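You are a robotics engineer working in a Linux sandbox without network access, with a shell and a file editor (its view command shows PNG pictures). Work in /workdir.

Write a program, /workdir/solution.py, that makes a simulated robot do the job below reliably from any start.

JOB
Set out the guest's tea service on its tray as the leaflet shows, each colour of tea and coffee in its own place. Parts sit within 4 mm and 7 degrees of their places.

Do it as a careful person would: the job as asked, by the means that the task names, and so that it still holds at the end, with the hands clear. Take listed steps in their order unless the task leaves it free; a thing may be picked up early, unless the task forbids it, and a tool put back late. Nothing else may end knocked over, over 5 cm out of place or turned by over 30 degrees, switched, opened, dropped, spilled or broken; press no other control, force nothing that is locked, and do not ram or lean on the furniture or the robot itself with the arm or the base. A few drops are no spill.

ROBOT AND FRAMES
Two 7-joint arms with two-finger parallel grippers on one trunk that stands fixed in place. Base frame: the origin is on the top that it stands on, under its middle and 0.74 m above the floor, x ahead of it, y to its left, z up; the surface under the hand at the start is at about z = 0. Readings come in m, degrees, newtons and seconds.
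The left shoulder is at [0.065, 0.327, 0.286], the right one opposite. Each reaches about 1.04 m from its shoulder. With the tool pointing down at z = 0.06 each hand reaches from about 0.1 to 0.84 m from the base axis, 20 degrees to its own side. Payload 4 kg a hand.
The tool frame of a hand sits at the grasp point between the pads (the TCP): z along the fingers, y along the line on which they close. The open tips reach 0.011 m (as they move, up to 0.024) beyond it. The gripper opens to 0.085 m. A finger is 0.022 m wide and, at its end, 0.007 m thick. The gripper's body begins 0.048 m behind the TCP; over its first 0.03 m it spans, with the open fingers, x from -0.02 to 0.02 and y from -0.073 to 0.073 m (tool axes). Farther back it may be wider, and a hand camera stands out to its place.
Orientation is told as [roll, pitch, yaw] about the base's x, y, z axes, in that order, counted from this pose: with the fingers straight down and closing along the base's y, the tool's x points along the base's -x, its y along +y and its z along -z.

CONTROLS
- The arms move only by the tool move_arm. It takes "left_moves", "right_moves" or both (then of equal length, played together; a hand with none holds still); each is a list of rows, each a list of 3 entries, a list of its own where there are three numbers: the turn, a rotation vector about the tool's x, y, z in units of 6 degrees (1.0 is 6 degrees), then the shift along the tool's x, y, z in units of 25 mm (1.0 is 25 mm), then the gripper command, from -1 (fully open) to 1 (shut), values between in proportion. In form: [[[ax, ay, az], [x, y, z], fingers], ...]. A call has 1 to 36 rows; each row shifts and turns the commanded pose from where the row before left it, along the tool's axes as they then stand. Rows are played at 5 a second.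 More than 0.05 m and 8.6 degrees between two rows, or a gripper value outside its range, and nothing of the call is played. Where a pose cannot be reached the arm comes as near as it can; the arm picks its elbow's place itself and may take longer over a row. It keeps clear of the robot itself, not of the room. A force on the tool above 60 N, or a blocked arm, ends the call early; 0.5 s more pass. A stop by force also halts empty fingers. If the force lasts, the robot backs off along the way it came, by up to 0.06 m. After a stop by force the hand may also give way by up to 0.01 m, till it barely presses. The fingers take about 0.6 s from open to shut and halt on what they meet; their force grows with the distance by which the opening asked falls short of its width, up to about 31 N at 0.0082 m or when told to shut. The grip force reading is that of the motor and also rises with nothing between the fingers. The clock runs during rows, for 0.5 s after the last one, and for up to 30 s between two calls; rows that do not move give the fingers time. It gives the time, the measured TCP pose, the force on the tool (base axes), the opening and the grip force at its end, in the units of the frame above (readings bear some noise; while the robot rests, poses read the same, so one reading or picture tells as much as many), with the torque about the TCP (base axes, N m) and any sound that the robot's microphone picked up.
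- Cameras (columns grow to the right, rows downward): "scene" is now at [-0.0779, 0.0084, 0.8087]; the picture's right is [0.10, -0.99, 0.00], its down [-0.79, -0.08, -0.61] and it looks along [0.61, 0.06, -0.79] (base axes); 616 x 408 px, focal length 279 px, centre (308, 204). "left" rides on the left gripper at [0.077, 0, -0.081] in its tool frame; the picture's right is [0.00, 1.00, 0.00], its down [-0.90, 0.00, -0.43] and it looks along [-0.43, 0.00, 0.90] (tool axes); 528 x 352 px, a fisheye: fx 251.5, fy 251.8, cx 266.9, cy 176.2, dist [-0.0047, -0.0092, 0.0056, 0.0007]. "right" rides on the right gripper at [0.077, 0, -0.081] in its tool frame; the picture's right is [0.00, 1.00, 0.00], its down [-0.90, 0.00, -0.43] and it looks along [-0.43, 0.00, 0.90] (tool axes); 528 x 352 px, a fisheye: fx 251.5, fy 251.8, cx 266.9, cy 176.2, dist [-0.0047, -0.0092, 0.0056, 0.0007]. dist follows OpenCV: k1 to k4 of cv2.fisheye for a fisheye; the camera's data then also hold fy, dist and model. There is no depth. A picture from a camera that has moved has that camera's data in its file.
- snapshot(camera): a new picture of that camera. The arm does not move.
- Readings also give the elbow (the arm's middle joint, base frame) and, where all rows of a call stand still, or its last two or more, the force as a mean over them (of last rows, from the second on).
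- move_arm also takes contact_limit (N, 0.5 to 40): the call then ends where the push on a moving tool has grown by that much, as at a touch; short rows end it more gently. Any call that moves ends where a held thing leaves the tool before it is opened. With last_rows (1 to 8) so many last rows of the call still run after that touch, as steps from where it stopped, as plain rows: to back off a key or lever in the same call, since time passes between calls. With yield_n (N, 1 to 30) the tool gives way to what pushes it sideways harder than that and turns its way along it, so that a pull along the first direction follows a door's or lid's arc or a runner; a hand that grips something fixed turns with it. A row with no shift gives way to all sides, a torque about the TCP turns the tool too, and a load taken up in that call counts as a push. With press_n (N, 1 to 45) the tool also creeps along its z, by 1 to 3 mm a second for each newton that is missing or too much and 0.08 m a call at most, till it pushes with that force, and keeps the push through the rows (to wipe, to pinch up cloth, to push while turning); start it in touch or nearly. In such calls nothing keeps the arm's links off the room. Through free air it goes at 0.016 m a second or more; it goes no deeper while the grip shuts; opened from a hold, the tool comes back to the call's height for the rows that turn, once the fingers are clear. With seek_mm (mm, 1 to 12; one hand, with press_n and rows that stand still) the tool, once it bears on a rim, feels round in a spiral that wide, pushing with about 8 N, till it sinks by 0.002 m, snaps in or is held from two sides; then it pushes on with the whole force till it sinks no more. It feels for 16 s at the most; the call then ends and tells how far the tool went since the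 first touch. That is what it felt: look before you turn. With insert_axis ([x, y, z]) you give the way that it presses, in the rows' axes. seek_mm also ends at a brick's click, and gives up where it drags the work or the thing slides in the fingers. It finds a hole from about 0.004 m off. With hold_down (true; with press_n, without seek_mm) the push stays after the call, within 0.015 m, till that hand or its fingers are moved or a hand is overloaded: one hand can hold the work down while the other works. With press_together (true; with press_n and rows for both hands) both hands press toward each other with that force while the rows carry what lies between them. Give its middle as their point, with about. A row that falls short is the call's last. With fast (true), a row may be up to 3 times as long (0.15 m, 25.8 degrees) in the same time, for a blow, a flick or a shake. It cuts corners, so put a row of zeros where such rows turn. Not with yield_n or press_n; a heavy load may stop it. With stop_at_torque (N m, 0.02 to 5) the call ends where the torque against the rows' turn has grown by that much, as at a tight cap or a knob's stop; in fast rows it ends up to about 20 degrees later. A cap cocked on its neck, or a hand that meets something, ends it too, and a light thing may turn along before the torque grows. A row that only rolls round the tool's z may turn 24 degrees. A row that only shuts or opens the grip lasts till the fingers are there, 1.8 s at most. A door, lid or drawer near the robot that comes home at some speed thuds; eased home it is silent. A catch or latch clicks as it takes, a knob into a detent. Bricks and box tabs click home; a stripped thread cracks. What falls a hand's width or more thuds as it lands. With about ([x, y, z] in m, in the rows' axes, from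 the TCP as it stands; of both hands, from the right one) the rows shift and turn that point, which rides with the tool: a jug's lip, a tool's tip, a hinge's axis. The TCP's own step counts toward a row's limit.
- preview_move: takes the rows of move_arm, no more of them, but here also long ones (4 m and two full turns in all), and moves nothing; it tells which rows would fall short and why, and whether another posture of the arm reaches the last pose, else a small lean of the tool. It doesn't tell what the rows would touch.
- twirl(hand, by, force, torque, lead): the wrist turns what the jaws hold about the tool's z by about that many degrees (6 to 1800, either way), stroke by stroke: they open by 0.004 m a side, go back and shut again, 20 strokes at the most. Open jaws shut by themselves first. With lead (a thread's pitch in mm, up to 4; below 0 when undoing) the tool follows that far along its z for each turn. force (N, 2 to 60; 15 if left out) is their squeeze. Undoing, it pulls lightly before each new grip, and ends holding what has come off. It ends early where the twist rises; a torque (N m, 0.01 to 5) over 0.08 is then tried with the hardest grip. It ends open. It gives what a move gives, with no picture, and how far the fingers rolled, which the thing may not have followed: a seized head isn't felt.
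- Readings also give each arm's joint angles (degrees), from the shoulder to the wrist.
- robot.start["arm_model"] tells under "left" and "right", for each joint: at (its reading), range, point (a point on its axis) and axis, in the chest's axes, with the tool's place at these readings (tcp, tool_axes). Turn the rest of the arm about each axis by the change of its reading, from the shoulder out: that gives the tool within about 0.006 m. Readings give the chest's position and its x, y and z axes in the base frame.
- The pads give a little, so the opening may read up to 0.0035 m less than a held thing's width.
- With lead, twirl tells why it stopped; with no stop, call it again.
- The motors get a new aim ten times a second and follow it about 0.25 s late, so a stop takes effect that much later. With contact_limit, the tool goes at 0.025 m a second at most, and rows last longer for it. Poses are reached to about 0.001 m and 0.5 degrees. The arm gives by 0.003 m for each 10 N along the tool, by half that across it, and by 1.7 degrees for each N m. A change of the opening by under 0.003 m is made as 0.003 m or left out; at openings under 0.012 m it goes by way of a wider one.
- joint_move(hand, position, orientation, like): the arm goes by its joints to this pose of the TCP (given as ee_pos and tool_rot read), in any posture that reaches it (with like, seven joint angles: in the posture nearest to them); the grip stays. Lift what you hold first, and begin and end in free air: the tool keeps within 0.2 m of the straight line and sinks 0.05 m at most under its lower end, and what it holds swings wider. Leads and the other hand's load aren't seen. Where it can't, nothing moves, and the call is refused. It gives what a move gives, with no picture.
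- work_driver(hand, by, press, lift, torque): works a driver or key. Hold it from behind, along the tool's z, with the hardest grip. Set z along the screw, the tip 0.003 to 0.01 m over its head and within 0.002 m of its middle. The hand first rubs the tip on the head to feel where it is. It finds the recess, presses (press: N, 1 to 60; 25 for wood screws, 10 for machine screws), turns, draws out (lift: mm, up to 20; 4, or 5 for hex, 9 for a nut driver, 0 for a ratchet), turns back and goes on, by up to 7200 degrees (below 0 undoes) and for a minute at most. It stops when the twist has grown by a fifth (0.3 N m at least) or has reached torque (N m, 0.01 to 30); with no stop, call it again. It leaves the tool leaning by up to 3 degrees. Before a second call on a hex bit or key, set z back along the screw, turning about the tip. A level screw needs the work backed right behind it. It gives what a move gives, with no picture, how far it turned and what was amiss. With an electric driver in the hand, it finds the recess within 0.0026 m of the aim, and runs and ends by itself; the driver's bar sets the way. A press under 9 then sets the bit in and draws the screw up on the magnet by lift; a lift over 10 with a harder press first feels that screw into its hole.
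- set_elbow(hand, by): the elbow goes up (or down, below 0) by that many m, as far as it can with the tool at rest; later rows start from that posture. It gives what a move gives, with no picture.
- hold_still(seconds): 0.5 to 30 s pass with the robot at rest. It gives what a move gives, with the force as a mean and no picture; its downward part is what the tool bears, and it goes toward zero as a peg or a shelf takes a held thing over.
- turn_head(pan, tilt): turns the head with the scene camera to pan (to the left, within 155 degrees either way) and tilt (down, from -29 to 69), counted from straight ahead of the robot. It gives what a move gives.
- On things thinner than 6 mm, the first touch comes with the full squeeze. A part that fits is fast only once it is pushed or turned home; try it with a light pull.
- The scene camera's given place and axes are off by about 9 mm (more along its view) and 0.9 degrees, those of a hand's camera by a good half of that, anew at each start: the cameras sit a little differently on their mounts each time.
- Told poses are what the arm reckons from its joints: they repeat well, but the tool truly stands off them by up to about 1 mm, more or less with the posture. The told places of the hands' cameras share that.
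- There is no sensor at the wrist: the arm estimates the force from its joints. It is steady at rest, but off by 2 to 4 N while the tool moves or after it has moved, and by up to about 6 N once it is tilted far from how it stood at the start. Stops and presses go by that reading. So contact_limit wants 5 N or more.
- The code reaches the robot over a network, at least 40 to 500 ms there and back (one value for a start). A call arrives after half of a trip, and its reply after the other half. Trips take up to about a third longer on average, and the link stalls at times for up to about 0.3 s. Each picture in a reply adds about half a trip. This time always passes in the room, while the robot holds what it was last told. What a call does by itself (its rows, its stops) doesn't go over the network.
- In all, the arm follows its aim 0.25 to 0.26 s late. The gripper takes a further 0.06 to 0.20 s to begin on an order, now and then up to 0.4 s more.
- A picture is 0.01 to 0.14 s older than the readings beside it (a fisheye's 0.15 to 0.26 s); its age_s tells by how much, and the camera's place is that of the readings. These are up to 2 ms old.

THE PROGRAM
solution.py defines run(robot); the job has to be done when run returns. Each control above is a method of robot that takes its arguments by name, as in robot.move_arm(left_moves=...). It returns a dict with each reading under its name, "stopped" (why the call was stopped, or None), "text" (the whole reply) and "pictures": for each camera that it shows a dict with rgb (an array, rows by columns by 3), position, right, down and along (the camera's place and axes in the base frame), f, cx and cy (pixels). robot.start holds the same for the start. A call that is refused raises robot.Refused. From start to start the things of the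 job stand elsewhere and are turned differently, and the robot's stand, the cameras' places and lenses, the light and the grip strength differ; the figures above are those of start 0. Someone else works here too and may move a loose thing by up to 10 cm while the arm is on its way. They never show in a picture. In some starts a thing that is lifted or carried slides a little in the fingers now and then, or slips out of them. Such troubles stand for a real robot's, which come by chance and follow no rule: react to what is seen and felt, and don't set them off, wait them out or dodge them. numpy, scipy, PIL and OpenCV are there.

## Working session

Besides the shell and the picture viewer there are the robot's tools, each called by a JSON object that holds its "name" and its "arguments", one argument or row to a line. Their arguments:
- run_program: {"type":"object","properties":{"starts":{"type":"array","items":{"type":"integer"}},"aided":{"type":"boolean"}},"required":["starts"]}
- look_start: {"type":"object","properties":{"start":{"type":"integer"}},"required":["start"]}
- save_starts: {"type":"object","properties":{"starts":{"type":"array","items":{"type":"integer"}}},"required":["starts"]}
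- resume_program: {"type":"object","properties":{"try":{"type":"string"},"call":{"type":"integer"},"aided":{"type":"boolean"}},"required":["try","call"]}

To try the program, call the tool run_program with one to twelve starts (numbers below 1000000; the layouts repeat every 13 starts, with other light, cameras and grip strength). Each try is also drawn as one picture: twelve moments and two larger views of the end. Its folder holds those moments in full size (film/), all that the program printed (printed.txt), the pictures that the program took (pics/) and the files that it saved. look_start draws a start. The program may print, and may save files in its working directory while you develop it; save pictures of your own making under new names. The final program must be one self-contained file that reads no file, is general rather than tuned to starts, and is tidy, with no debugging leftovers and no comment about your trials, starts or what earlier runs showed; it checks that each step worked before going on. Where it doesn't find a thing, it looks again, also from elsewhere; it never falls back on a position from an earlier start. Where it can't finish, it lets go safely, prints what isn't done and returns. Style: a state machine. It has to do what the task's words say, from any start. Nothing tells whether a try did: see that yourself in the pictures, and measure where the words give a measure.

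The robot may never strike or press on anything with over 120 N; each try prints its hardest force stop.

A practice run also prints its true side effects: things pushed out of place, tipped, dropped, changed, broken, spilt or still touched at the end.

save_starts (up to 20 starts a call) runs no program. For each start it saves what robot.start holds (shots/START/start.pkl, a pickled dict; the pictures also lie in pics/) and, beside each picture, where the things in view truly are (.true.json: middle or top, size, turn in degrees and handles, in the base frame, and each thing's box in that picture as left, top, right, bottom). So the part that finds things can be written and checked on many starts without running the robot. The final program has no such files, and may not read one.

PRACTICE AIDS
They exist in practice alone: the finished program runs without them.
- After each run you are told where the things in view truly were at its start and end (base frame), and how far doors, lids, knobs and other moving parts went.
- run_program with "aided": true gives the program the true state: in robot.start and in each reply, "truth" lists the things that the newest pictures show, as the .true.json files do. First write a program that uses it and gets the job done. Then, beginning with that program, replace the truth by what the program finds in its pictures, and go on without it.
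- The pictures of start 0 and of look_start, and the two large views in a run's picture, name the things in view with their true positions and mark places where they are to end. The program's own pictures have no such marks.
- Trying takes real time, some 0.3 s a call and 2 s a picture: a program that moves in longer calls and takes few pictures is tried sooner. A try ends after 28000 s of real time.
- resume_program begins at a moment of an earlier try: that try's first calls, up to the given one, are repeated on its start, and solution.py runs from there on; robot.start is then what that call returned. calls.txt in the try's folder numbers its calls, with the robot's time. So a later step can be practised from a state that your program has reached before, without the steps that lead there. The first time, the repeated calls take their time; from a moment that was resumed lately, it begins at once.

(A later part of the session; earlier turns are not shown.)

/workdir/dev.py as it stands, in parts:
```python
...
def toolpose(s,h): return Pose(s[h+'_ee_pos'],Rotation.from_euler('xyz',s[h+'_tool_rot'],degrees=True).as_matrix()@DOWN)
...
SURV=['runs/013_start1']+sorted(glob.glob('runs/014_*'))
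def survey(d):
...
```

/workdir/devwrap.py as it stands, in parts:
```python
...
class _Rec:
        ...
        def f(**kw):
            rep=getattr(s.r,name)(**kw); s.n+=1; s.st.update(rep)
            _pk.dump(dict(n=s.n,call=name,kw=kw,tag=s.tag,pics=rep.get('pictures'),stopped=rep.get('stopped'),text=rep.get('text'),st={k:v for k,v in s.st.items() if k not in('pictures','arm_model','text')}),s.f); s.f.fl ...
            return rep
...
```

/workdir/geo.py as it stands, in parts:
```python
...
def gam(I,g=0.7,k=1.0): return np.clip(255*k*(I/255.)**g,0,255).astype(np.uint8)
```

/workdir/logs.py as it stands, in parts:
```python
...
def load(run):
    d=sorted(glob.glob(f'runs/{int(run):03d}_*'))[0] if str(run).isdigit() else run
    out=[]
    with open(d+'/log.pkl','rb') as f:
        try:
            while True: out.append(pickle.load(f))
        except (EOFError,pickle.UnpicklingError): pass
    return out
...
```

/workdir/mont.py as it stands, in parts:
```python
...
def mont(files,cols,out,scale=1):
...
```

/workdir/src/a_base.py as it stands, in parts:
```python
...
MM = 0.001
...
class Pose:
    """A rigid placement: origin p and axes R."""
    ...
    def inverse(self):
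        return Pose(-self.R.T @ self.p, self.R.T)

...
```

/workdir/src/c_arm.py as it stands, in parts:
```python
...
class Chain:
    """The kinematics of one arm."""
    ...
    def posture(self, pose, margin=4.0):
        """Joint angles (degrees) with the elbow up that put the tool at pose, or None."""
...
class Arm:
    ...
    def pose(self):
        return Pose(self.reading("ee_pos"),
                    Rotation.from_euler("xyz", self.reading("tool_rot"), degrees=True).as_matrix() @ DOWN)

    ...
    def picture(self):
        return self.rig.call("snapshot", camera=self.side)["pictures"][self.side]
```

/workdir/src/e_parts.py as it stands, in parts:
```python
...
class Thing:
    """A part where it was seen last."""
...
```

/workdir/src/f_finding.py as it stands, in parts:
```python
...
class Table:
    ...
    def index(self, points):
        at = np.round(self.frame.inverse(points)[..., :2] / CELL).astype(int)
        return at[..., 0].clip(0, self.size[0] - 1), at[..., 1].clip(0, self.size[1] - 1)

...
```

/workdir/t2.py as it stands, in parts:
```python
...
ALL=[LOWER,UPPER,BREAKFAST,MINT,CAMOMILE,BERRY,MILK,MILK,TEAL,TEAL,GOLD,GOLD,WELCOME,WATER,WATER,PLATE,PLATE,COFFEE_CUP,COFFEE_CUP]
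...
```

```bash
cd /workdir && cat src/e_parts.py src/f_finding.py
```

```text
# --------------------------------------------------------------------------- the parts and their places

@dataclass(frozen=True)
class Hold:
    """How the jaws take a part, in mm and in the part's frame."""

    width: float
    squeeze: float
    spots: tuple
    depths: tuple
    yaws: tuple = (0,)
    pitches: tuple = (0, 10, -10, 20, -20, 30, -30, 45, -45, 60, -60)


@dataclass(frozen=True, eq=False)
class Kind:
    """A sort of part.

    hue: its palest and deepest colour as (log r/g, log b/g), and the spread about them.
    fold: in how many turns about its upright axis it looks the same (0 for round).
    lying: the tilts at which it rests when it has fallen over."""

    name: str
    solid: Solid
    hue: tuple
    fold: int
    lying: tuple
    hold: Hold
    body: Solid = None


WHITE = ((0.0, 0.02), (0.0, -0.02), 0.028)
BY_SIDES = Hold(37.4, 4.5, ((0, 0, 46),), (10, 7, 4))
BY_WAIST = Hold(28.4, 4.5, ((0, 0, 15),), (6,))

LOWER = Kind("lower divider", LOWER_DIVIDER, ((0.14, -0.28), (0.2, -0.6), 0.06), 2, (90,),
             Hold(3, 3, ((0, 0, 24),), (8,)))
UPPER = Kind("upper divider", UPPER_DIVIDER, ((0.3, 0.06), (0.7, 0.02), 0.07), 2, (90,),
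             Hold(3, 3, ((17, 0, 30), (-17, 0, 30)), (10,)))
BREAKFAST = Kind("breakfast tea", CARTON, ((0.65, -0.06), (1.1, -0.08), 0.08), 4, (90,), BY_SIDES)
MINT = Kind("mint tea", CARTON, ((-0.35, -0.29), (-0.6, -0.5), 0.07), 4, (90,), BY_SIDES)
CAMOMILE = Kind("camomile tea", CARTON, ((0.13, -0.72), (0.17, -1.15), 0.07), 4, (90,), BY_SIDES)
BERRY = Kind("berry tea", CARTON, ((0.23, 0.4), (0.42, 0.7), 0.07), 4, (90,), BY_SIDES)
MILK = Kind("milk pot", MILK_POT, ((0.0, 0.0), (-0.05, 0.09), 0.035), 0, (79, 180),
            Hold(36.4, 4.0, ((0, 0, 25.5),), (13, 9, 6)))
TEAL = Kind("teal capsule", CAPSULE, ((-0.7, 0.03), (-2.6, 0.1), 0.14), 0, (102,), BY_WAIST)
GOLD = Kind("gold capsule", CAPSULE, ((0.12, -0.42), (0.25, -1.1), 0.09), 0, (102,), BY_WAIST)
WELCOME = Kind("welcome card", CARD, ((0.0, -0.04), (0.025, -0.085), 0.022), 2, (90,),
               Hold(4, 4, ((0, 0, 72),), (12,)))
WATER = Kind("water bottle", BOTTLE, ((-0.22, 0.17), (-0.36, 0.25), 0.03), 0, (90,),
             Hold(29, 12, ((0, 0, 125.5), ), (13,)))
PLATE = Kind("saucer", SAUCER, WHITE, 0, (),
             Hold(34, 9, ((0, 34.5, 12), (0, -34.5, 12)), (2.5,), pitches=(0,)))
COFFEE_CUP = Kind("cup", CUP, WHITE, 1, (84,),
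                  Hold(56, 9, ((0, 0, 50),), (18,), yaws=tuple(range(0, 360, 20))), CUP_BODY)


@dataclass(eq=False)
class Thing:
    """A part where it was seen last."""

    kind: Kind
    pose: Pose
    merit: float = 0.0

    @property
    def middle(self):
        return self.pose(self.kind.solid.middle)

    @property
    def shape(self):
        return self.kind.solid, self.pose


# --------------------------------------------------------------------------- the table and what stands on it

CELL = 3 * MM
TILE = 0.05
TABLE_HUE = ((0.055, -0.085), (0.08, -0.125), 0.02)
MAT_HUE = ((-0.11, 0.11), (-0.16, 0.15), 0.025)


def tints(views, points, hue, blur=1.0):
    """For each view and point: how like the hue the picture is there, and how much that view counts."""
    likeness, weights = [], []
    for view in views:
        at = view.cells(view.project(points))
        likeness.append(cv2.GaussianBlur(view.likeness(hue), (0, 0), blur)[at])
        weights.append(~view.blocked[at] / np.linalg.norm(points - view.eye, axis=1) ** 2)
    return np.array(likeness), np.array(weights)


def mean_tint(views, points, hue, blur=1.0):
    likeness, weights = tints(views, points, hue, blur)
    return (likeness * weights).sum(axis=0) / (weights.sum(axis=0) + 1)


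def clearance(points, shapes, enough=0.03):
    """The least distance from the points to the shapes (pairs of solid and pose), up to enough."""
    least = enough
    for solid, pose in shapes:
        near = points[np.linalg.norm(points - pose(solid.middle), axis=1) < solid.reach + least]
        if len(near):
            least = min(least, solid.distance(pose.inverse(near)).min())
    return least


class Table:
    """What stays put: the top, the tray, the mats, the leaflet, and things that are no part of the job."""

    def __init__(self, tray, views):
        self.tray = tray
        self.frame = tray @ Pose([-0.45, -0.7, 0])
        self.size = (250, 440)
        self.cells = self.frame(np.array(list(np.ndindex(*self.size, 1))) * CELL)
        self.leaflet = self.find_leaflet(views)
        self.mats = self.find_mats(views)
        self.holders = []
        taken = self.under([(TRAY, tray), *self.mats], 6 * MM)
        bare = self.opened(mean_tint(views, self.cells, TABLE_HUE) > 0.5) | taken
        labels, _ = ndimage.label(bare)
        top = np.argwhere(labels == labels[self.index(tray.p)])[:, ::-1].astype(np.int32)
        self.top = cv2.fillConvexPoly(np.zeros(self.size, np.uint8), cv2.convexHull(top), 1).astype(bool)
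        local = self.leaflet.inverse(self.cells)
        self.behind_leaflet = ((local[:, 2] < 0) & (np.abs(local[:, 1]) < 0.216)).reshape(self.size)
        self.room = np.ones(self.size)

    def index(self, points):
        at = np.round(self.frame.inverse(points)[..., :2] / CELL).astype(int)
        return at[..., 0].clip(0, self.size[0] - 1), at[..., 1].clip(0, self.size[1] - 1)

    def opened(self, mask, size=3):
        return ndimage.binary_opening(mask.reshape(self.size), np.ones((size, size)))

    def under(self, shapes, margin):
        """The cells that the shapes stand over."""
        mask = np.zeros(self.size, np.uint8)
        for solid, pose in shapes:
            cv2.fillConvexPoly(mask, cv2.convexHull(np.c_[self.index(pose(solid.skin))[::-1]].astype(np.int32)), 1)
        return ndimage.distance_transform_edt(mask == 0) * CELL <= margin

    def find_leaflet(self, views):
        shifts, best = grid(0.07, 0.1, 4 * MM), []
        for yaw in np.arange(-12, 12.1, 1.2):
            pose = self.tray @ Pose([-0.19, 0, 8 * MM], about(EZ, yaw) @ about(EY, 59))
            fits, seen = np.sum([agreement(LEAFLET, pose, view, shifts, 80) for view in views], axis=0)
            score = fits / (seen + 0.2)
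            best.append((score.max(), pose.shifted(shifts[score.argmax()])))
        score, pose = max(best, key=lambda pair: pair[0])
        if score < 0.2:
            raise Trouble("the leaflet's stand was not found")
        return align(LEAFLET, pose, views, (10, 10, 0, 0, 0, 3)).pose

    def find_mats(self, views):
        labels, count = ndimage.label(self.opened(mean_tint(views, self.cells + EZ * MAT, MAT_HUE) > 0.4))
        patches = [self.cells[labels.ravel() == label] for label in range(1, count + 1)]
        mats = []
        for side in (-1, 1):
            own = [patch for patch in patches
                   if len(patch) > 150 and 0.15 < side * self.tray.inverse(patch.mean(axis=0))[1] < 0.46]
            if own:
                centre, size, yaw = cv2.minAreaRect(np.vstack(own)[:, :2].astype(np.float32))
                x, y = (np.array(size) + CELL) / 2 / MM
                mats.append((Solid(Block((-x, -y, 0), (x, y, MAT / MM))), level(*centre, 0, yaw)))
        return mats

    def map_clutter(self, views, things):
        """Notes how far each cell lies from things that are no part of the job."""
        bare = np.zeros(len(self.cells), bool)
        for hue, z in ((TABLE_HUE, 0.0), (MAT_HUE, MAT)):
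            likeness, weights = tints(views, self.cells + EZ * z, hue)
            bare |= ((likeness > 0.3) & (weights > 0)).any(axis=0)
        known = self.under([(TRAY, self.tray), *(thing.shape for thing in things)], 9 * MM) | self.behind_leaflet
        clutter = (~bare & (weights > 0).any(axis=0)).reshape(self.size) & self.top & ~known
        self.room = ndimage.distance_transform_edt(~self.opened(clutter)) * CELL

    def inside_mat(self, points):
        """How far the points lie inside a mat's border; below zero outside."""
        return np.max([np.full(len(points), -1.0)] + [(mat.pieces[0].half - np.abs(pose.inverse(points)))[:, :2].min(axis=1)
                                                      for mat, pose in self.mats], axis=0)

    def supports(self, points):
        """The lowest and the highest level at which a part may stand at each of the points."""
        local, inside = self.tray.inverse(points), self.inside_mat(points)
        deck = np.max([(np.abs(local - piece.middle) < piece.half)[:, :2].all(axis=1) * 2 * piece.half[2]
                       for piece in TRAY.pieces], axis=0)
        return np.c_[np.where((deck > 0) | (inside > 6 * MM), MAT, 0), np.maximum(deck, MAT * (inside > -0.02))]

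    @property
    def shapes(self):
        return [(TRAY, self.tray), (LEAFLET_STAND, self.leaflet), *self.mats, *self.holders]


# --------------------------------------------------------------------------- finding the parts

def best_views(views, point, most=3):
    """The views that show a point best, each with a weight."""
    weighed = [(view.eye[2] ** 0.5 / np.linalg.norm(view.eye - point) ** 2.5, view) for view in views
               if view.sees(point + grid(0.02, 0.02, 0.02)).mean() > 0.3]
    weighed = sorted(weighed, key=lambda pair: -pair[0])[:most]
    return [(weight / weighed[0][0], view) for weight, view in weighed]


def edge_fits(solid, pose, view, others=()):
    """How well each visible point of the outline lies on an edge of the picture, from -1 to 1."""
    points, tangents = visible_outline(solid, pose, view, others)
    if len(points) < 3:
        return np.zeros(0)
    pixels, normals, _ = view.trace(points, tangents)
    return (view.flow[view.cells(pixels)] * doubled(normals)).sum(axis=1)


def evidence(kind, pose, views, others=()):
    """How well the pictures bear out the part at this pose: its edges, its colour, and how much of it shows."""
    edges = colour = shown = tinted = 0.0
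    for weight, view in best_views(views, pose(kind.solid.middle)):
        fits = edge_fits(kind.solid, pose, view, others)
        share = weight / len(kind.solid.outline(pose.inverse(view.eye))[0])
        edges, shown = edges + share * fits.sum(), shown + share * len(fits)
        core = pose(kind.solid.core)
        core = core[unhidden(core, view, others)]
        colour += weight * view.likeness(kind.hue)[view.cells(view.project(core))].sum()
        tinted += weight * len(core)
    return edges / (shown + 0.05), colour / (tinted + 2), shown


def merit(kind, pose, views, others=()):
    edges, colour, shown = evidence(kind, pose, views, others)
    return edges * min(1.0, 0.5 + colour / 0.7) if shown > 0.2 else 0.0


def stances(kind, fallen):
    """The ways a part may be turned, standing or lying."""
    step = np.degrees(4.5 * MM / kind.solid.reach)
    if fallen:
        return [about(EZ, yaw) @ about(EY, tilt) @ about(EZ, 90) for tilt in kind.lying
                for yaw in (np.arange(0, 360, 1.4 * step) if tilt < 180 else [0])]
    return [about(EZ, yaw) for yaw in (np.arange(0, 360 / kind.fold, step) if kind.fold > 1 else [0])]


def rest_height(solid, R):
    return -(solid.skin @ R[2]).min()


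def suspects(kind, fallen, cells, views, table):
    """The poses at which the part's outline and colour best match the pictures, best first."""
    body, turns = kind.body or kind.solid, stances(kind, fallen)
    if kind.fold == 2 and not fallen:
        cells = cells[table.inside_mat(cells) > 0.01]
    if not turns or not len(cells):
        return []
    floors = table.supports(cells)
    middles = cells + EZ * (floors.mean(axis=1) + rest_height(body, turns[0]) + body.middle @ turns[0][2])[:, None]
    tint = mean_tint(views, middles, kind.hue, blur=2.0)
    chosen = np.flatnonzero(tint > 0.18)
    keys = np.floor(cells[chosen, :2] / TILE) @ [1000, 1]
    tiles = sorted((chosen[keys == key] for key in np.unique(keys)), key=lambda tile: -np.sort(tint[tile])[-30:].sum())
    found = []
    for tile in tiles[:200 if len(turns) == 1 else 20]:
        twice = tile[floors[tile, 1] > floors[tile, 0]]
        spots = np.vstack([cells[tile] + EZ * floors[tile, :1], cells[twice] + EZ * floors[twice, 1:]])
        centre, seeing, best = spots.mean(axis=0), best_views(views, middles[tile].mean(axis=0)), []
        for R in turns:
            pose = Pose(centre - R @ body.middle * [1, 1, 0] + EZ * rest_height(body, R), R)
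            total, shown = np.zeros(len(spots)), 0.25
            for weight, view in seeing:
                fits, seen = agreement(body, pose, view, spots - centre, most=50)
                total, shown = total + weight * fits, shown + weight * seen
            score = total / shown + 0.2 * tint[np.r_[tile, twice]]
            best.append((score.max(), pose.shifted(spots[score.argmax()] - centre)))
        found += sorted(best, key=lambda pair: -pair[0])[:2 if fallen else 1]
    return [pose for _, pose in sorted(found, key=lambda pair: -pair[0])]


def with_handle(pose, views):
    """Turns a cup about its axis to where the pictures show its handle."""
    def score(turned):
        total = 0.0
        for view in views:
            rod = turned(HANDLE.pieces[0].points)
            rod = rod[unhidden(rod, view, [(CUP_BODY, pose)])]
            total += (edge_fits(HANDLE, turned, view, [(CUP_BODY, pose)]) - 0.2).sum()
            total += 0.6 * (view.likeness(WHITE)[view.cells(view.project(rod))] - 0.5).sum()
        return total

    turns = [pose @ Pose(R=about(EZ, spin)) for spin in range(0, 360, 5)]
    return max((turned for turned in turns if turned(HANDLE.skin)[:, 2].min() > -6 * MM), key=score, default=pose)


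def settle(kind, pose, views, table, others=(), spans=(4, 2.5, 1.5, 1.5)):
    """Fits a part to the pictures: level on what is under it, unless a tilted pose is clearly better."""
    solid = kind.solid
    views = [view for _, view in best_views(views, pose(solid.middle))]
    spin = 6 if kind.fold else 0
    starts, fits = [pose], []
    if pose.tilt < 35:
        middle = pose(solid.middle)
        floors = table.supports(middle[None])[0]
        for floor in set(floors):
            flat = level(*middle[:2], floor, pose.yaw) @ Pose(-solid.middle * [1, 1, 0])
            flat = align(solid, flat, views, (6, 6, 0, 0, 0, spin), spans, others).pose
            fits.append((merit(kind, flat, views, others) + 0.04, flat))
        if floors[0] < floors[1] and kind.fold != 2:
            flat = max(fits, key=lambda pair: pair[0])[1].at_height(floors.mean())
            starts += [flat.turned(about(EZ, yaw) @ EX * 0.3, flat(solid.middle)) for yaw in range(0, 360, 60)]
    for start in starts:
        free = align(solid, start, views, (6, 6, 4, 10, 10, spin), spans, others, axes=start.R).pose
        fits.append((merit(kind, free, views, others), free))
    score, pose = max(fits, key=lambda pair: pair[0])
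    return Thing(kind, pose, score)


def overlap(thing, other):
    """Whether two parts claim the same room."""
    apart = np.linalg.norm(thing.middle - other.middle)
    return apart < 0.015 or apart < 0.15 and any(
        clearance(a.pose(np.vstack([a.kind.solid.core, a.kind.solid.skin])), [b.shape]) < -1.2 * MM - 0.04 * apart
        for a, b in ((thing, other), (other, thing)))


def detect(wanted, views, table, known, near=None):
    """Looks in the views for the wanted parts (a list of kinds), clear of the known ones: standing, then lying."""
    found, guesses = [], []
    for fallen, enough in ((False, 0.52), (True, 0.4)):
        missing = list(wanted)
        for thing in found:
            missing.remove(thing.kind)
        free = ndimage.binary_dilation(table.top, iterations=2) & ~table.behind_leaflet
        cells = table.cells[(free & ~table.under([thing.shape for thing in known + found], 0)).ravel()]
        if near is not None:
            cells = cells[np.linalg.norm((cells - near)[:, :2], axis=1) < 0.16]
        for kind in dict.fromkeys(missing):
            for pose in suspects(kind, fallen, cells, views, table)[:2 * missing.count(kind) + 3]:
                others = [thing.shape for thing in known + found if np.linalg.norm(thing.pose.p - pose.p) < 0.15]
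                if kind.body:
                    seeing = [view for _, view in best_views(views, pose.p)]
                    pose = align(kind.body, pose, seeing, (6, 6, 3, 4, 4, 0), axes=pose.R).pose
                    pose = with_handle(pose, seeing)
                if merit(kind, pose, views, others) > 0.15:
                    guesses.append(settle(kind, pose, views, table, others))
        for guess in sorted(guesses, key=lambda thing: -thing.merit):
            if guess.merit > enough and guess.kind in missing and not any(overlap(guess, other) for other in known + found):
                missing.remove(guess.kind)
                found.append(guess)
    DEBUG.extend(guesses)
    return found
DEBUG=[]
```

```bash
cd /workdir && cat e1.py dev.py t2.py devwrap.py logs.py calls.py build.sh
```

```text
CAMERA = np.array([0.077, 0.0, -0.081]); GAZE = np.array([-0.43, 0.0, 0.903])
def viewpoint(arm,target,distance,side):
    az=heading(target-arm.chain.shoulder)
    for _,tilt,yaw in sorted((abs(t-12)/15+abs(wrap(y-side))/40,t,y) for t in(12,0,25,-15,-30) for y in range(0,360,15)):
        R=pointing(az+yaw,25.5-tilt); P=Pose(target-R@(CAMERA+distance*GAZE),R)
        P=P.at_height(max(P.p[2],.33 if P.p[0]<.42 else .2))
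        if arm.chain.posture(P,8) is not None: return P
def snap(a): return View(a.picture(),a.mount,a.pose,a.opening)
def visit(a,P,tag):
    if P is None: print('no view',tag); return
    t0=a.rig.readings['clock']; a.swing(P); REC.tag=tag; v=snap(a); REC.tag=''; return v
def run(robot):
    rig=Rig(robot); L=Arm(rig,'left'); R=Arm(rig,'right')
    v=View(robot.start['pictures']['scene']); G=grid(.14,.5,.007); best=(0,)
    for yaw in range(-20,21,4):
        P=level(.53,.2,0,yaw); s,_=agreement(TRAY,P,v,G,150); k=s.argmax(); best=max(best,(s[k],yaw,k))
    tray=align(TRAY,level(.53,.2,0,best[1]).shifted(G[best[2]]),[v],(30,30,0,0,0,5)).pose
    for a in(R,L):
        s=1 if a is L else -1; a.park=Pose([.36,.55*s,.38],pointing(180+35*s))
        a.go(a.pose.at_height(.36)); a.swing(a.park)
    for a in(R,L):
        s=1 if a is L else -1
        t=tray.p+[0,0,.01]; d=t-a.chain.shoulder; d[2]=0; t=t-unit(d)*np.clip(np.linalg.norm(d)-.62,0,.12)
        V=[]
        for i,side in enumerate((90,180,270)):
            P=viewpoint(a,t,.28,side)
            V.append(visit(a,P,'cal'))
        V=[v for v in V if v]
        G=grid(.05,.05,.004); best=(0,)
        for yaw in range(-6,7,2):
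            P=level(*tray.p,tray.yaw+yaw); sc=sum(agreement(TRAY,P,v,G,150)[0] for v in V); k=sc.argmax(); best=max(best,(sc[k]/len(V),yaw,k))
        a.mount,f=calibrate(V,level(*(tray.p+G[best[2]]),tray.yaw+best[1])); tray=f.pose; print(round(f.support,2),tray.p,round(tray.yaw,1))
        for u,w in[(-.03,.28),(.11,.34),(.12,0),(.11,-.37),(0,-.27),(-.17,-.35)]:
            t=tray([u,w,0])
            if (t[1]>-.02)==(a is L):
                for side in(180,): visit(a,viewpoint(a,t,.32,side),'survey')
        if a is L: visit(a,viewpoint(a,tray([-.1,0,.1]),.3,180),'leaflet')
        a.swing(a.park)
import pickle,sys,glob,os,json,time
exec(''.join(open(f).read() for f in sorted(glob.glob('src/*.py'))))
from logs import pics,load
from mont import mont
from geo import gam,hit
np.set_printoptions(precision=4,suppress=True,linewidth=200)
def toolpose(s,h): return Pose(s[h+'_ee_pos'],Rotation.from_euler('xyz',s[h+'_tool_rot'],degrees=True).as_matrix()@DOWN)
def mk(e,M=None):
    h=e['cam']; s=e['st']; v=View(e['pic'],np.zeros(6) if M is None else M[h],np.zeros(2),toolpose(s,h),s[h+'_opening']); v.tag=e['tag']; v.hand=h; v.n=e['n']; return v
SURV=['runs/013_start1']+sorted(glob.glob('runs/014_*'))
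def survey(d):
    "views, tray, truth of a survey run"
    P=[p for p in pics(d) if p['call']=='snapshot']
    T={}
    for e in load(d)[1:]:
        for t in e['st'].get('truth') or []: T[(t['name'],tuple(t['centre']))]=t
    c=d+'/cal.pkl'
    if not os.path.exists(c):
        t=[t for t in T.values() if t['name']=='tea tray'][0]; M={}; TR={}
        for h in('right','left'):
            V=[mk(p) for p in P if p['cam']==h]; m,f=calibrate(V,level(*t['centre'][:2],0,t['yaw']-90)); M[h]=m; TR[h]=(f.pose.p,f.pose.R)
            print(d,h,round(f.support,2),((f.pose.p[:2]-t['centre'][:2])/MM).round(1),round(f.pose.yaw,2),m/MM)
        pickle.dump((M,TR),open(c,'wb'))
    M,TR=pickle.load(open(c,'rb'))
    V=[mk(p,M) for p in P]; tray=Pose(*TR['left'])
    for h in M:
        c=colour_cast([v for v in V if v.hand==h and v.tag=='cal'],tray)
        for v in V:
            if v.hand==h: v.cast=c
    return V,tray,list(T.values())
def draw(v,items,scale=2,g=.7):
    I=cv2.resize(gam(v.picture['rgb'][:,:,::-1],g),None,fx=scale,fy=scale,interpolation=cv2.INTER_CUBIC)
    for S,P,*name in items:
        p,_=visible_outline(S,P,v)
        for q in (v.project(P(S.middle))[None] if 0 else v.project(p)): cv2.circle(I,tuple(((q+.5)*scale-.5).round().astype(int).tolist()),1,(0,0,255),-1)
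        if name and len(p): cv2.putText(I,name[0],tuple((v.project(p).max(0)*scale).astype(int).tolist()),0,.4,(0,0,0))
    return I
def crop(v,S,P,size=200,dots=True):
    p,t=S.outline(P.inverse(v.eye)); px=v.project(P(p)); c=(px.min(0)+px.max(0))/2; h=(px.max(0)-px.min(0)).max()*.75; s=size/2/h
    im=cv2.warpAffine(gam(v.picture['rgb'][:,:,::-1]),np.array([[s,0,size/2-c[0]*s],[0,s,size/2-c[1]*s]]),(size,size),flags=cv2.INTER_CUBIC)
    if dots:
        for q in (px-c)*s+size/2: cv2.circle(im,tuple(int(round(a)) for a in q),1,(0,0,255),-1)
    return im
from dev import *
from multiprocessing import Pool
ALL=[LOWER,UPPER,BREAKFAST,MINT,CAMOMILE,BERRY,MILK,MILK,TEAL,TEAL,GOLD,GOLD,WELCOME,WATER,WATER,PLATE,PLATE,COFFEE_CUP,COFFEE_CUP]
def job(d):
    cv2.setNumThreads(1)
    V,tray,T=survey(d); t0=time.time(); DEBUG.clear(); o=''
    tb=Table(tray,[v for v in V if v.tag!='cal']); t1=time.time()
    F=detect(ALL,V,tb,[]); w=list(ALL)
    for f in F: w.remove(f.kind)
    tb.map_clutter(V,F)
    o+=f"{d[-7:]} {t1-t0:.1f}+{time.time()-t1:.1f}s missing {[k.name for k in w]} mats {[(m.pieces[0].half[:2]*2).round(3).tolist() for m,p in tb.mats]}\n"
    R=[]
    for f in F:
        t=min(T,key=lambda t:np.linalg.norm(f.middle-t['centre'])); e=np.linalg.norm(f.middle-t['centre'])/MM
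        R.append((f.kind.name,f.merit))
        if f.pose.tilt>0 or 3.5<e<20 or(e>=20 and f.kind not in(MILK,TEAL)) or (f.kind.fold and abs(wrap(f.pose.yaw-t['yaw'],360/f.kind.fold))>4): o+=f"    {f.kind.name} {f.middle.round(3)} tilt {f.pose.tilt:.0f} yaw {f.pose.yaw:.0f} m {f.merit:.2f}"+(f" | err {e:.1f} tilt {t['tilt']} yaw {t['yaw']}\n" if e<20 else "\n")
    false=[(g.kind.name,g.merit) for g in DEBUG if not any(overlap(g,f) for f in F)]
    M=np.full(tb.size+(3,),40,np.uint8); M[tb.top]=(150,190,210); M[tb.under(tb.mats,0)]=(200,150,100); M[tb.under([(TRAY,tray)],0)]=(40,60,100); M[tb.behind_leaflet]=230; M[tb.room==0]=(0,0,255)
    M[tb.under([f.shape for f in F],0)]=(0,160,0)
    pickle.dump([(ALL.index(f.kind),f.pose.p,f.pose.R) for f in F],open(d+'/found.pkl','wb'))
    return o,R,false,M[::-1,::-1].copy()
if __name__=='__main__':
    with Pool(2) as p: res=p.map(job,[SURV[int(i)] for i in sys.argv[1:]] or SURV,1)
    print(''.join(r[0] for r in res))
    for n in dict.fromkeys(k.name for k in ALL):
        a=np.array([x[1] for r in res for x in r[1] if x[0]==n]); b=sorted([x[1] for r in res for x in r[2] if x[0]==n])[-3:]
        if len(a): print(n.ljust(14),np.percentile(a,[0,10,50]).round(2),'false',np.array(b).round(2).tolist())
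    mont([r[3] for r in res],3,'v/a.png')

# ---- dev wrapper
import pickle as _pk, time as _tm
class _Rec:
    def __init__(s,r):
        s.r=r; s.start=r.start; s.Refused=r.Refused; s.log=[]; s.st=dict(r.start); s.tag=''; s.n=0; s.f=open('log.pkl','wb')
        _pk.dump(dict(start=r.start),s.f)
    def __getattr__(s,name):
        def f(**kw):
            rep=getattr(s.r,name)(**kw); s.n+=1; s.st.update(rep)
            _pk.dump(dict(n=s.n,call=name,kw=kw,tag=s.tag,pics=rep.get('pictures'),stopped=rep.get('stopped'),text=rep.get('text'),st={k:v for k,v in s.st.items() if k not in('pictures','arm_model','text')}),s.f); s.f.flush()
            return rep
        return f
_run=run
def run(robot):
    global REC
    np.set_printoptions(precision=4,suppress=True,linewidth=200)
    REC=_Rec(robot); t=_tm.time()
    try: _run(REC)
    finally: print('real s',round(_tm.time()-t),'cpu',round(_tm.process_time()),'calls',REC.n)
import pickle,glob
def load(run):
    d=sorted(glob.glob(f'runs/{int(run):03d}_*'))[0] if str(run).isdigit() else run
    out=[]
    with open(d+'/log.pkl','rb') as f:
        try:
            while True: out.append(pickle.load(f))
        except (EOFError,pickle.UnpicklingError): pass
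    return out
def pics(run):
    return [dict(e,cam=c,pic=p) for e in load(run)[1:] for c,p in (e['pics'] or {}).items()]
import sys,re
from logs import *
L=load(sys.argv[1]); a=int(sys.argv[2]); b=int(sys.argv[3]) if len(sys.argv)>3 else 10**6
for e in L[1:]:
    if a<=e['n']<=b:
        kw=e['kw']; h=kw.get('hand') or kw.get('camera') or('left' if 'left_moves' in kw else 'right'); s=e['st']
        if e['call']=='snapshot': print(e['n'],'snap',h,e['tag']); continue
        if h=='scene': continue
        extra=[l for l in e['text'].split('\n') if not re.match(r'(clock|left_|right_|chest|head pan|.*joints allow)',l)]
        print(e['n'],e['call'][:5],h[0],len(kw.get(h+'_moves',[])),{k:v for k,v in kw.items() if k not in(h+'_moves','hand','position','orientation','like')} or '',s['clock'],s[h+'_ee_pos'],s[h+'_tool_rot'],'o',s[h+'_opening'],s[h+'_gripper_force'],'F',s[h+'_contact_force'],[round(q) for q in s[h+'_joint angles']] if len(sys.argv)>4 else '',e['stopped'] or '',' '.join(extra)[:300])
#!/bin/bash
cat src/*.py "$@" > solution.py
```

View /workdir/start0/pics/000_scene.png

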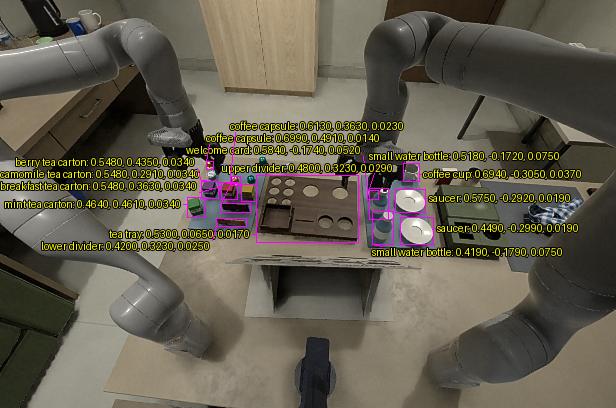

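```bash
cd /workdir && cat mont.py geo.py lst.py && python lst.py 1 | head -40; ls runs
```

```text
import sys,cv2,numpy as np
def mont(files,cols,out,scale=1):
    ims=[cv2.imread(f) if isinstance(f,str) else f for f in files]
    ims=[cv2.resize(i,None,fx=scale,fy=scale,interpolation=cv2.INTER_CUBIC if scale>1 else cv2.INTER_AREA) if scale!=1 else i for i in ims]
    h=max(i.shape[0] for i in ims);w=max(i.shape[1] for i in ims)
    rows=(len(ims)+cols-1)//cols
    M=np.zeros((h*rows,w*cols,3),np.uint8)
    for k,i in enumerate(ims):
        M[k//cols*h:k//cols*h+i.shape[0],k%cols*w:k%cols*w+i.shape[1]]=i
    cv2.imwrite(out,M)
if __name__=='__main__':
    mont(sys.argv[4:],int(sys.argv[2]),sys.argv[1],float(sys.argv[3]))
import numpy as np, cv2
def cam_R(c): return np.array([c['right'],c['down'],c['along']],float)
def project(c,P):
    X=(np.asarray(P,float)-c['position'])@cam_R(c).T
    if c.get('model')=='fisheye':
        r=np.hypot(X[...,0],X[...,1]); th=np.arctan2(r,X[...,2]); k=c['dist']; t2=th*th
        s=th*(1+t2*(k[0]+t2*(k[1]+t2*(k[2]+t2*k[3]))))/np.maximum(r,1e-12)
        return np.stack([c['cx']+c['f']*s*X[...,0],c['cy']+c['fy']*s*X[...,1]],-1)
    return np.stack([c['cx']+c['f']*X[...,0]/X[...,2],c['cy']+c['f']*X[...,1]/X[...,2]],-1)
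def rays(c,uv):
    uv=np.asarray(uv,float)
    x=(uv[...,0]-c['cx'])/c['f']; y=(uv[...,1]-c['cy'])/c.get('fy',c['f'])
    if c.get('model')=='fisheye':
        r=np.hypot(x,y); th=r.copy(); k=c['dist']
        for _ in range(6):
            t2=th*th; th=r/(1+t2*(k[0]+t2*(k[1]+t2*(k[2]+t2*k[3]))))
        s=np.sin(th)/np.maximum(r,1e-12); d=np.stack([x*s,y*s,np.cos(th)],-1)
    else:
        d=np.stack([x,y,np.ones_like(x)],-1); d/=np.linalg.norm(d,axis=-1,keepdims=True)
    return d@cam_R(c)
def hit(c,uv,z):
    d=rays(c,uv); p=np.asarray(c['position']); return p+d*((z-p[2])/d[...,2])[...,None]
def plane(c,o,u,v,w,h,res):
    a=(np.arange(int(w/res))+.5)*res; b=(np.arange(int(h/res))+.5)*res
    P=np.asarray(o)+a[None,:,None]*np.asarray(u)+b[:,None,None]*np.asarray(v)
    m=project(c,P).astype(np.float32)
    return cv2.remap(c['rgb'],m[...,0],m[...,1],cv2.INTER_CUBIC)[:,:,::-1].copy()
def gam(I,g=0.7,k=1.0): return np.clip(255*k*(I/255.)**g,0,255).astype(np.uint8)
import json,sys,glob,pickle
for s in sys.argv[1:]:
    T={}
    for f in glob.glob(f'shots/{s}/pics/*.true.json'):
        for t in json.load(open(f))['things']:
            T[(t['name'],tuple(t['centre']))]=t
    st=pickle.load(open(f'shots/{s}/start.pkl','rb'))
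    print('== start',s,st['left_ee_pos'],st['right_ee_pos'],st['head pan, tilt'],st['chest position'])
    for k in sorted(T):
        t=T[k]; print('  ',t['name'].ljust(22),t['centre'],t['size'],t['yaw'],t['tilt'],t['foot_top_z'],{a:b for a,b in t.items() if a not in('name','centre','size','yaw','tilt','foot_top_z','box')} or '')
== start 1 [0.4132, 0.6289, 0.2788] [0.373, 0.0502, 0.325] [22.2, 53.3] [0.0001, 0.0002, 0.2857]
   berry tea carton       [0.467, 0.769, 0.034] [0.038, 0.038, 0.05] -88.0 0 [0.009, 0.059] 
   breakfast tea carton   [0.548, 0.663, 0.034] [0.038, 0.038, 0.05] 90.0 0 [0.009, 0.059] 
   camomile tea carton    [0.551, 0.598, 0.034] [0.038, 0.038, 0.05] 120.0 0 [0.009, 0.059] 
   coffee capsule         [0.613, 0.663, 0.023] [0.036, 0.036, 0.028] 90.0 0 [0.009, 0.037] 
   coffee capsule         [0.712, 0.53, 0.014] [0.036, 0.036, 0.028] -158.0 0 [0.0, 0.028] 
   coffee cup             [0.679, -0.079, 0.026] [0.074, 0.057, 0.056] -30.0 86 [-0.004, 0.056] 
   coffee cup             [0.723, 0.21, 0.028] [0.074, 0.057, 0.056] 77.0 0 [0.0, 0.056] 
   lower divider          [0.42, 0.623, 0.025] [0.097, 0.003, 0.032] 90.0 0 [0.009, 0.041] 
   mint tea carton        [0.485, 0.711, 0.034] [0.038, 0.038, 0.05] 117.0 0 [0.009, 0.059] 
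   saucer                 [0.448, 0.015, 0.019] [0.104, 0.104, 0.02] 90.0 0 [0.009, 0.029] 
   saucer                 [0.574, 0.015, 0.019] [0.104, 0.104, 0.02] 90.0 0 [0.009, 0.029] 
   small water bottle     [0.245, 0.102, 0.066] [0.05, 0.05, 0.132] -69.0 0 [0.0, 0.132] 
   small water bottle     [0.51, 0.137, 0.075] [0.05, 0.05, 0.132] 90.0 0 [0.009, 0.141] 
   tea tray               [0.53, 0.365, 0.017] [0.34, 0.26, 0.034] 90.0 0 [0.0, 0.034] 
   upper divider          [0.48, 0.623, 0.029] [0.097, 0.003, 0.04] 90.0 0 [0.009, 0.049] 
   welcome card           [0.59, 0.132, 0.052] [0.06, 0.004, 0.085] 90.0 0 [0.009, 0.094] 
002_start1
003_start0
004_start0
005_start0
006_start0
007_start0
008_start0
009_start0
010_start0
011_start0
012_start1
012_start10
012_start2
013_start1
014_start13
014_start15
014_start17
014_start18
014_start19
014_start21
014_start22
014_start23
014_start24
014_start25
```

```bash
cd /workdir && cat > t3.py <<'E'
from dev import *
from t2 import ALL
d=SURV[int(sys.argv[1])]
V,tray,T=survey(d); F=[Thing(ALL[i],Pose(p,R)) for i,p,R in pickle.load(open(d+'/found.pkl','rb'))]
print([(v.tag,v.hand) for v in V])
mont([gam(v.picture['rgb'][:,:,::-1]) for v in V if v.tag!='cal'][:6],3,'v/a.png')
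E
python t3.py 0; python - <<'E'
import os
os.chdir('/workdir')
exec(open('dev.py').read())
from t2 import ALL
for d in SURV:
    V,tray,T=survey(d); F=[Thing(ALL[i],Pose(p,R)) for i,p,R in pickle.load(open(d+'/found.pkl','rb'))]
    print(d[-7:],'tray y %.3f'%tray.p[1],' '.join('%s(%d,%d%s)'%(f.kind.name[:4],*(tray.inverse(f.middle)[:2]/MM),'' if f.pose.tilt<3 else ' T%d'%f.pose.tilt) for f in sorted(F,key=lambda f:ALL.index(f.kind))))
E
```

```text
[('cal', 'right'), ('cal', 'right'), ('cal', 'right'), ('cal', 'left'), ('cal', 'left'), ('cal', 'left'), ('survey', 'left'), ('survey', 'left'), ('survey', 'left'), ('survey', 'left'), ('survey', 'left'), ('survey', 'left'), ('leaflet', 'left')]
_start1 tray y 0.365 lowe(-110,257) uppe(-50,258) brea(17,298) mint(-45,346) camo(20,233) berr(-64,404) milk(203,289) milk(123,355) teal(82,226) teal(192,359) gold(82,298) gold(181,165) welc(60,-232) wate(-283,-263) wate(-19,-227) sauc(43,-349) sauc(-80,-349) cup(193,-156) cup(148,-443 T86)
start13 tray y 0.065 lowe(-110,258) uppe(-50,258) brea(18,298) mint(-66,396) camo(18,226) berr(17,370) milk(178,99) milk(93,390) teal(206,214) teal(91,235) gold(82,298) gold(168,426) welc(54,-238) wate(-11,-237) wate(-110,-243) sauc(45,-356) sauc(-80,-363) cup(142,-253) cup(164,-369)
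start15 tray y 0.314 lowe(-110,257) uppe(-50,257) brea(-11,276) mint(-53,352) camo(17,207) berr(17,369) milk(153,319) milk(83,369) teal(193,73) teal(83,225) gold(83,297) gold(180,418) welc(60,-233) wate(-277,-300) wate(-34,-229) sauc(44,-350) sauc(-82,-350) cup(146,-362) cup(176,-155)
start17 tray y 0.315 lowe(-110,257) uppe(-51,257) brea(17,298) mint(-53,351) camo(17,225) berr(17,369) milk(168,318) milk(83,369) teal(76,208) teal(206,230) gold(82,298) gold(101,417) welc(60,-232) wate(-283,-288) wate(-18,-229) sauc(44,-350) sauc(-81,-350) cup(147,-252) cup(182,-364)
start18 tray y 0.316 lowe(-110,257) uppe(-50,257) brea(17,298) mint(-72,393) camo(17,225) berr(-6,387) milk(112,375) milk(161,280) teal(176,355) teal(94,226) gold(83,298) gold(180,90) welc(59,-234) wate(-104,-227) wate(-15,-216) sauc(42,-350) sauc(-83,-351) cup(145,-252) cup(203,-357)
start19 tray y 0.465 lowe(-110,257) uppe(-50,257) brea(8,290) mint(-74,381) camo(-12,222) berr(0,389) milk(122,361 T6) milk(186,166) teal(92,207) teal(190,410) gold(82,298) gold(185,82) welc(58,-237) wate(-106,-227) wate(9,-228) sauc(43,-350) sauc(-81,-349) cup(190,-110) cup(198,-361)
start21 tray y 0.451 lowe(-99,256) uppe(-39,256) brea(29,295) mint(-53,369) camo(5,234) berr(36,402) milk(95,368) teal(172,441) teal(133,217) gold(94,296) gold(204,256 T19) welc(71,-250) wate(-115,-264) wate(-9,-243) sauc(52,-366) sauc(-73,-363) cup(167,-383) cup(179,-275)
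start22 tray y 0.465 lowe(-110,265) uppe(-50,264) brea(18,303) mint(-64,377) camo(17,231) berr(18,375) milk(126,405) milk(174,136) teal(182,42) teal(82,231) gold(83,303) gold(190,322 T21) welc(59,-235) wate(-106,-228) wate(-38,-212) sauc(43,-349) sauc(-81,-349) cup(159,-382) cup(191,-133)
start23 tray y 0.465 lowe(-110,257) uppe(-50,257) brea(2,284) mint(-63,401) camo(17,226) berr(17,370) milk(168,-28) milk(82,370) teal(105,428) teal(82,225) gold(82,298) gold(147,236) welc(60,-232) wate(-222,-270) wate(-19,-228) sauc(44,-349) sauc(-81,-349) cup(169,-238) cup(197,-445 T85)
start24 tray y -0.035 lowe(-111,258) uppe(-50,257) brea(33,279) mint(-65,370) camo(18,226) berr(17,370) milk(-8,429) milk(83,369) teal(161,402) teal(82,226) gold(85,276) gold(203,336) welc(54,-240) wate(-110,-247) wate(112,-261) sauc(44,-360) sauc(-81,-366) cup(190,-56) cup(194,-338)
start25 tray y 0.365 lowe(-110,257) uppe(-50,257) brea(17,297) mint(-45,358) camo(18,205) berr(17,369) milk(175,101) milk(70,389) teal(202,426) teal(128,234) gold(95,319) gold(190,292 T22) welc(60,-229) wate(-124,-219) wate(-43,-226) sauc(-81,-349) sauc(44,-349) cup(168,-345) cup(159,-617)
```

View /workdir/v/a.png

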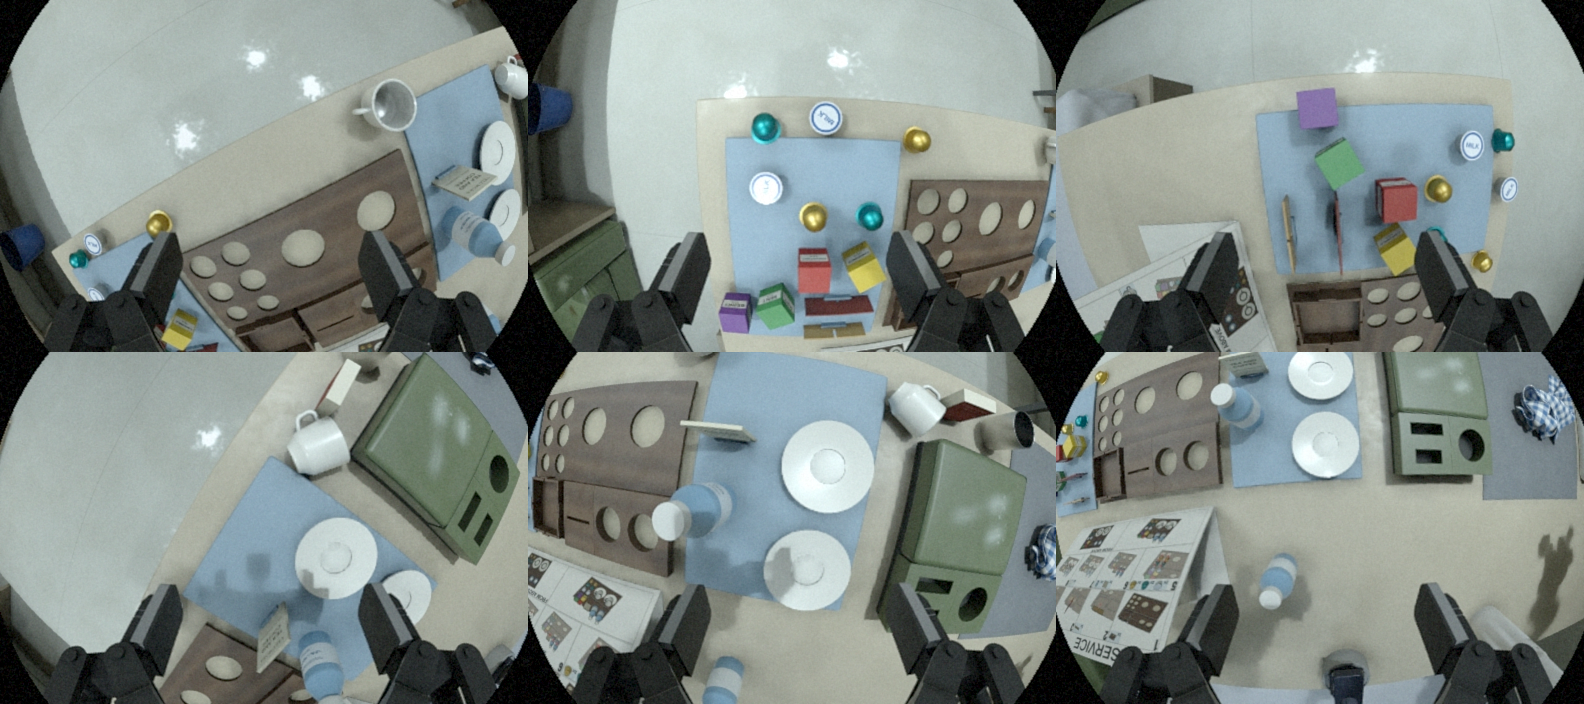

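```bash
cd /workdir && python - <<'E'
exec(open('dev.py').read())
for run in (9,11):
    L=load(run); st=L[0]['start']
    if 'arm_model' not in st: st=load(9)[0]['start']
    for e in L[1:]:
        kw=e['kw']; h=kw.get('hand') or('left' if 'left_moves' in kw else 'right')
        if e['call'] in('move_arm','joint_move') and (e['call']=='joint_move' or len(kw[h+'_moves'])>6):
            ch=Chain(st['arm_model'][h],np.array(st['chest position'])); P=toolpose(e['st'],h); q=ch.posture(P,0)
            print(run,e['n'],e['call'][:5],h[0],len(kw.get(h+'_moves',[])),P.p.round(2),np.round(e['st'][h+'_joint angles']).astype(int),None if q is None else q.round().astype(int),np.round(e['st'][h+'_elbow'],2))
print(ch.limits.T)
t=time.time()
for i in range(100): ch.posture(P)
print((time.time()-t)*10,'ms')
E
```

```text
9 1 joint r 0 [ 0.42 -0.5   0.33] [-25  12   2  88   0  80 136] [-26  12   0  88   0  80 136] [ 0.14 -0.37  0.7 ]
9 2 joint l 0 [0.42 0.4  0.33] [-11   8   1  94   0  78 122] [-11   8   0  94   0  78 121] [0.12 0.35 0.7 ]
9 3 move_ l 22 [0.52 0.07 0.19] [ 16  44 -23  67  10  80 144] [ 27  42   0  67  -5  80 154] [0.34 0.25 0.59]
9 5 move_ l 19 [0.53 0.05 0.19] [ 24  34  -2  82 -10  59  69] [ 25  34   0  82 -11  59  70] [0.28 0.24 0.63]
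9 7 move_ l 17 [0.54 0.06 0.19] [ 46  33  24  88 -12  52 -10] [ 31  32   0  87   5  52 -24] [0.22 0.17 0.64]
9 9 move_ l 23 [0.61 0.27 0.07] [30 57 14 71 21 68 59] [23 57  0 71 33 71 51] [0.37 0.16 0.51]
9 11 move_ l 32 [0.6  0.41 0.16] [ -2  38  30  90 -46  60 -24] [-20  36   0  89 -26  51 -39] [0.32 0.34 0.62]
9 12 move_ l 15 [0.6  0.45 0.08] [-14  51  29  89 -64  68 -46] [-31  49   0  88 -44  53 -58] [0.38 0.42 0.55]
9 14 move_ l 16 [0.62 0.43 0.09] [ 13  53  44  78 -38  64 -84] [ -10   47    0   77    0   56 -111] [0.39 0.26 0.54]
9 16 move_ l 32 [0.65 0.27 0.16] [ 25  33  15 100  21  24  37] [ 15  33   0 100  38  28  22] [0.27 0.24 0.64]
9 17 move_ l 22 [0.66 0.19 0.07] [ 60  58  50 106  79  -5  42] [ 28  48   0 105 100  32  39] [0.25 0.02 0.5 ]
9 19 move_ l 24 [0.69 0.26 0.06] [34 63 17 67 34 61 65] [26 62  0 66 49 67 57] [0.38 0.13 0.48]
9 21 move_ l 24 [0.71 0.3  0.07] [ -3  61 -15  52  14  69 140] [  3  60   0  53   0  68 148] [0.42 0.35 0.49]
9 23 move_ l 9 [0.71 0.3  0.25] [ -1  55 -16  30  13  96 143] [  3  54   0  31   0  95 147] [0.4  0.34 0.53]
9 24 move_ r 18 [ 0.29 -0.58  0.04] [-43  32   6 126  -8  22 146] [-48  32   0 126   0  22 137] [ 0.22 -0.49  0.64]
9 27 move_ r 22 [ 0.29 -0.58  0.01] [-45  37   4 127  -8  16 146] [-48  37   0 127   0  16 137] [ 0.24 -0.51  0.62]
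9 31 move_ r 19 [ 0.29 -0.58  0.02] [-45  36   4 127  -8  18 145] [-48  36   0 127   0  17 137] [ 0.23 -0.51  0.63]
9 35 move_ r 19 [ 0.29 -0.58  0.02] [-45  35   4 127  -7  19 145] [-48  35   0 127   0  19 138] [ 0.23 -0.5   0.63]
9 39 move_ r 19 [ 0.29 -0.58  0.02] [-45  35   4 127  -6  18 144] [-47  35   0 127   0  18 137] [ 0.23 -0.5   0.63]
9 43 move_ r 19 [ 0.29 -0.58  0.02] [-46  35   3 126  -6  19 144] [-48  35   0 126   0  19 138] [ 0.22 -0.51  0.63]
9 47 move_ r 19 [ 0.29 -0.58  0.02] [-45  35   3 127  -5  18 143] [-47  35   0 127   0  18 137] [ 0.23 -0.5   0.63]
9 49 move_ r 11 [ 0.29 -0.58  0.3 ] [-44   5   4 102  -1  72 138] [-48   5   0 102   0  72 138] [ 0.08 -0.36  0.7 ]
9 51 move_ l 13 [0.45 0.15 0.3 ] [ 17  18 -10  87   4  76  62] [25 17  0 87  0 75 65] [0.18 0.3  0.69]
9 52 joint r 0 [0.45 0.   0.3 ] [  8  24  -1 111 -74  65 -50] [  8  24   0 111 -75  65 -50] [ 0.23 -0.31  0.67]
9 59 move_ l 14 [0.45 0.15 0.3 ] [  4  20 -28  86   9  76 146] [ 25  17   0  87   0  76 155] [0.2  0.32 0.68]
11 1 joint r 0 [ 0.42 -0.35  0.3 ] [  0   8   4  99  -1  73 -86] [ -3   8   0  99   0  73 -87] [ 0.12 -0.33  0.7 ]
11 3 move_ r 11 [ 0.41 -0.3   0.05] [  5  32   0 123  -1  25 -94] [  5  32   0 123   0  25 -94] [ 0.28 -0.32  0.64]
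11 4 move_ r 18 [ 0.41 -0.3   0.04] [  5  33   0 123  -1  23 -94] [  5  33   0 123   0  23 -94] [ 0.29 -0.32  0.64]
11 7 move_ r 22 [ 0.56 -0.    0.25] [  33   43   -1   53    1   84 -124] [  33   43    0   53    0   84 -123] [ 0.3  -0.18  0.59]
11 9 joint l 0 [0.59 0.06 0.26] [ -2  44   0  86 -69  75 -53] [ -2  44   0  86 -69  75 -53] [0.35 0.34 0.59]
11 11 joint l 0 [0.5  0.36 0.25] [-5 21 -1 91  0 68 94] [-4 21  0 91  0 68 94] [0.21 0.35 0.68]
11 12 move_ r 10 [ 0.56 -0.04  0.06] [  29   51   -2   76    2   53 -121] [  30   51    0   76    0   53 -120] [ 0.35 -0.18  0.55]
11 14 move_ r 27 [ 0.56 -0.04  0.04] [  29   52   -1   77    2   51 -121] [  30   52    0   77    0   51 -120] [ 0.35 -0.17  0.55]
11 19 move_ r 17 [ 0.67 -0.2   0.06] [  11   56   -1   62    1   61 -100] [ 12  57   0  62   0  61 -99] [ 0.4  -0.27  0.52]
11 21 move_ r 18 [ 0.6  -0.04  0.07] [  28   53   -1   67    1   60 -116] [  28   53    0   67    0   60 -115] [ 0.36 -0.18  0.54]
11 23 move_ r 32 [ 0.6  -0.04  0.06] [  28   54   -1   68    1   59 -116] [  28   53    0   68    0   59 -115] [ 0.36 -0.18  0.54]
11 27 move_ r 20 [ 0.45 -0.4   0.3 ] [ -6  13   6  93  -1  74 -75] [-10  13   0  93   0  74 -77] [ 0.15 -0.35  0.7 ]
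11 29 move_ l 14 [0.55 0.36 0.07] [-5 41 -2 96  1 43 93] [-4 41  0 96  0 43 95] [0.33 0.36 0.6 ]
11 41 move_ l 20 [0.61 0.36 0.04] [  8  50  21  83 -21  51  19] [-4 49  0 82  0 49  4] [0.38 0.29 0.55]
11 53 move_ l 11 [0.61 0.44 0.04] [  0  51  20  81 -20  51  25] [-11  50   0  80   0  49  11] [0.39 0.33 0.55]
[[-175. -126. -175.    2. -175. -117. -175.]
 [ 175.  126.  175.  145.  175.  117.  175.]]
1.1366534233093262 ms
```

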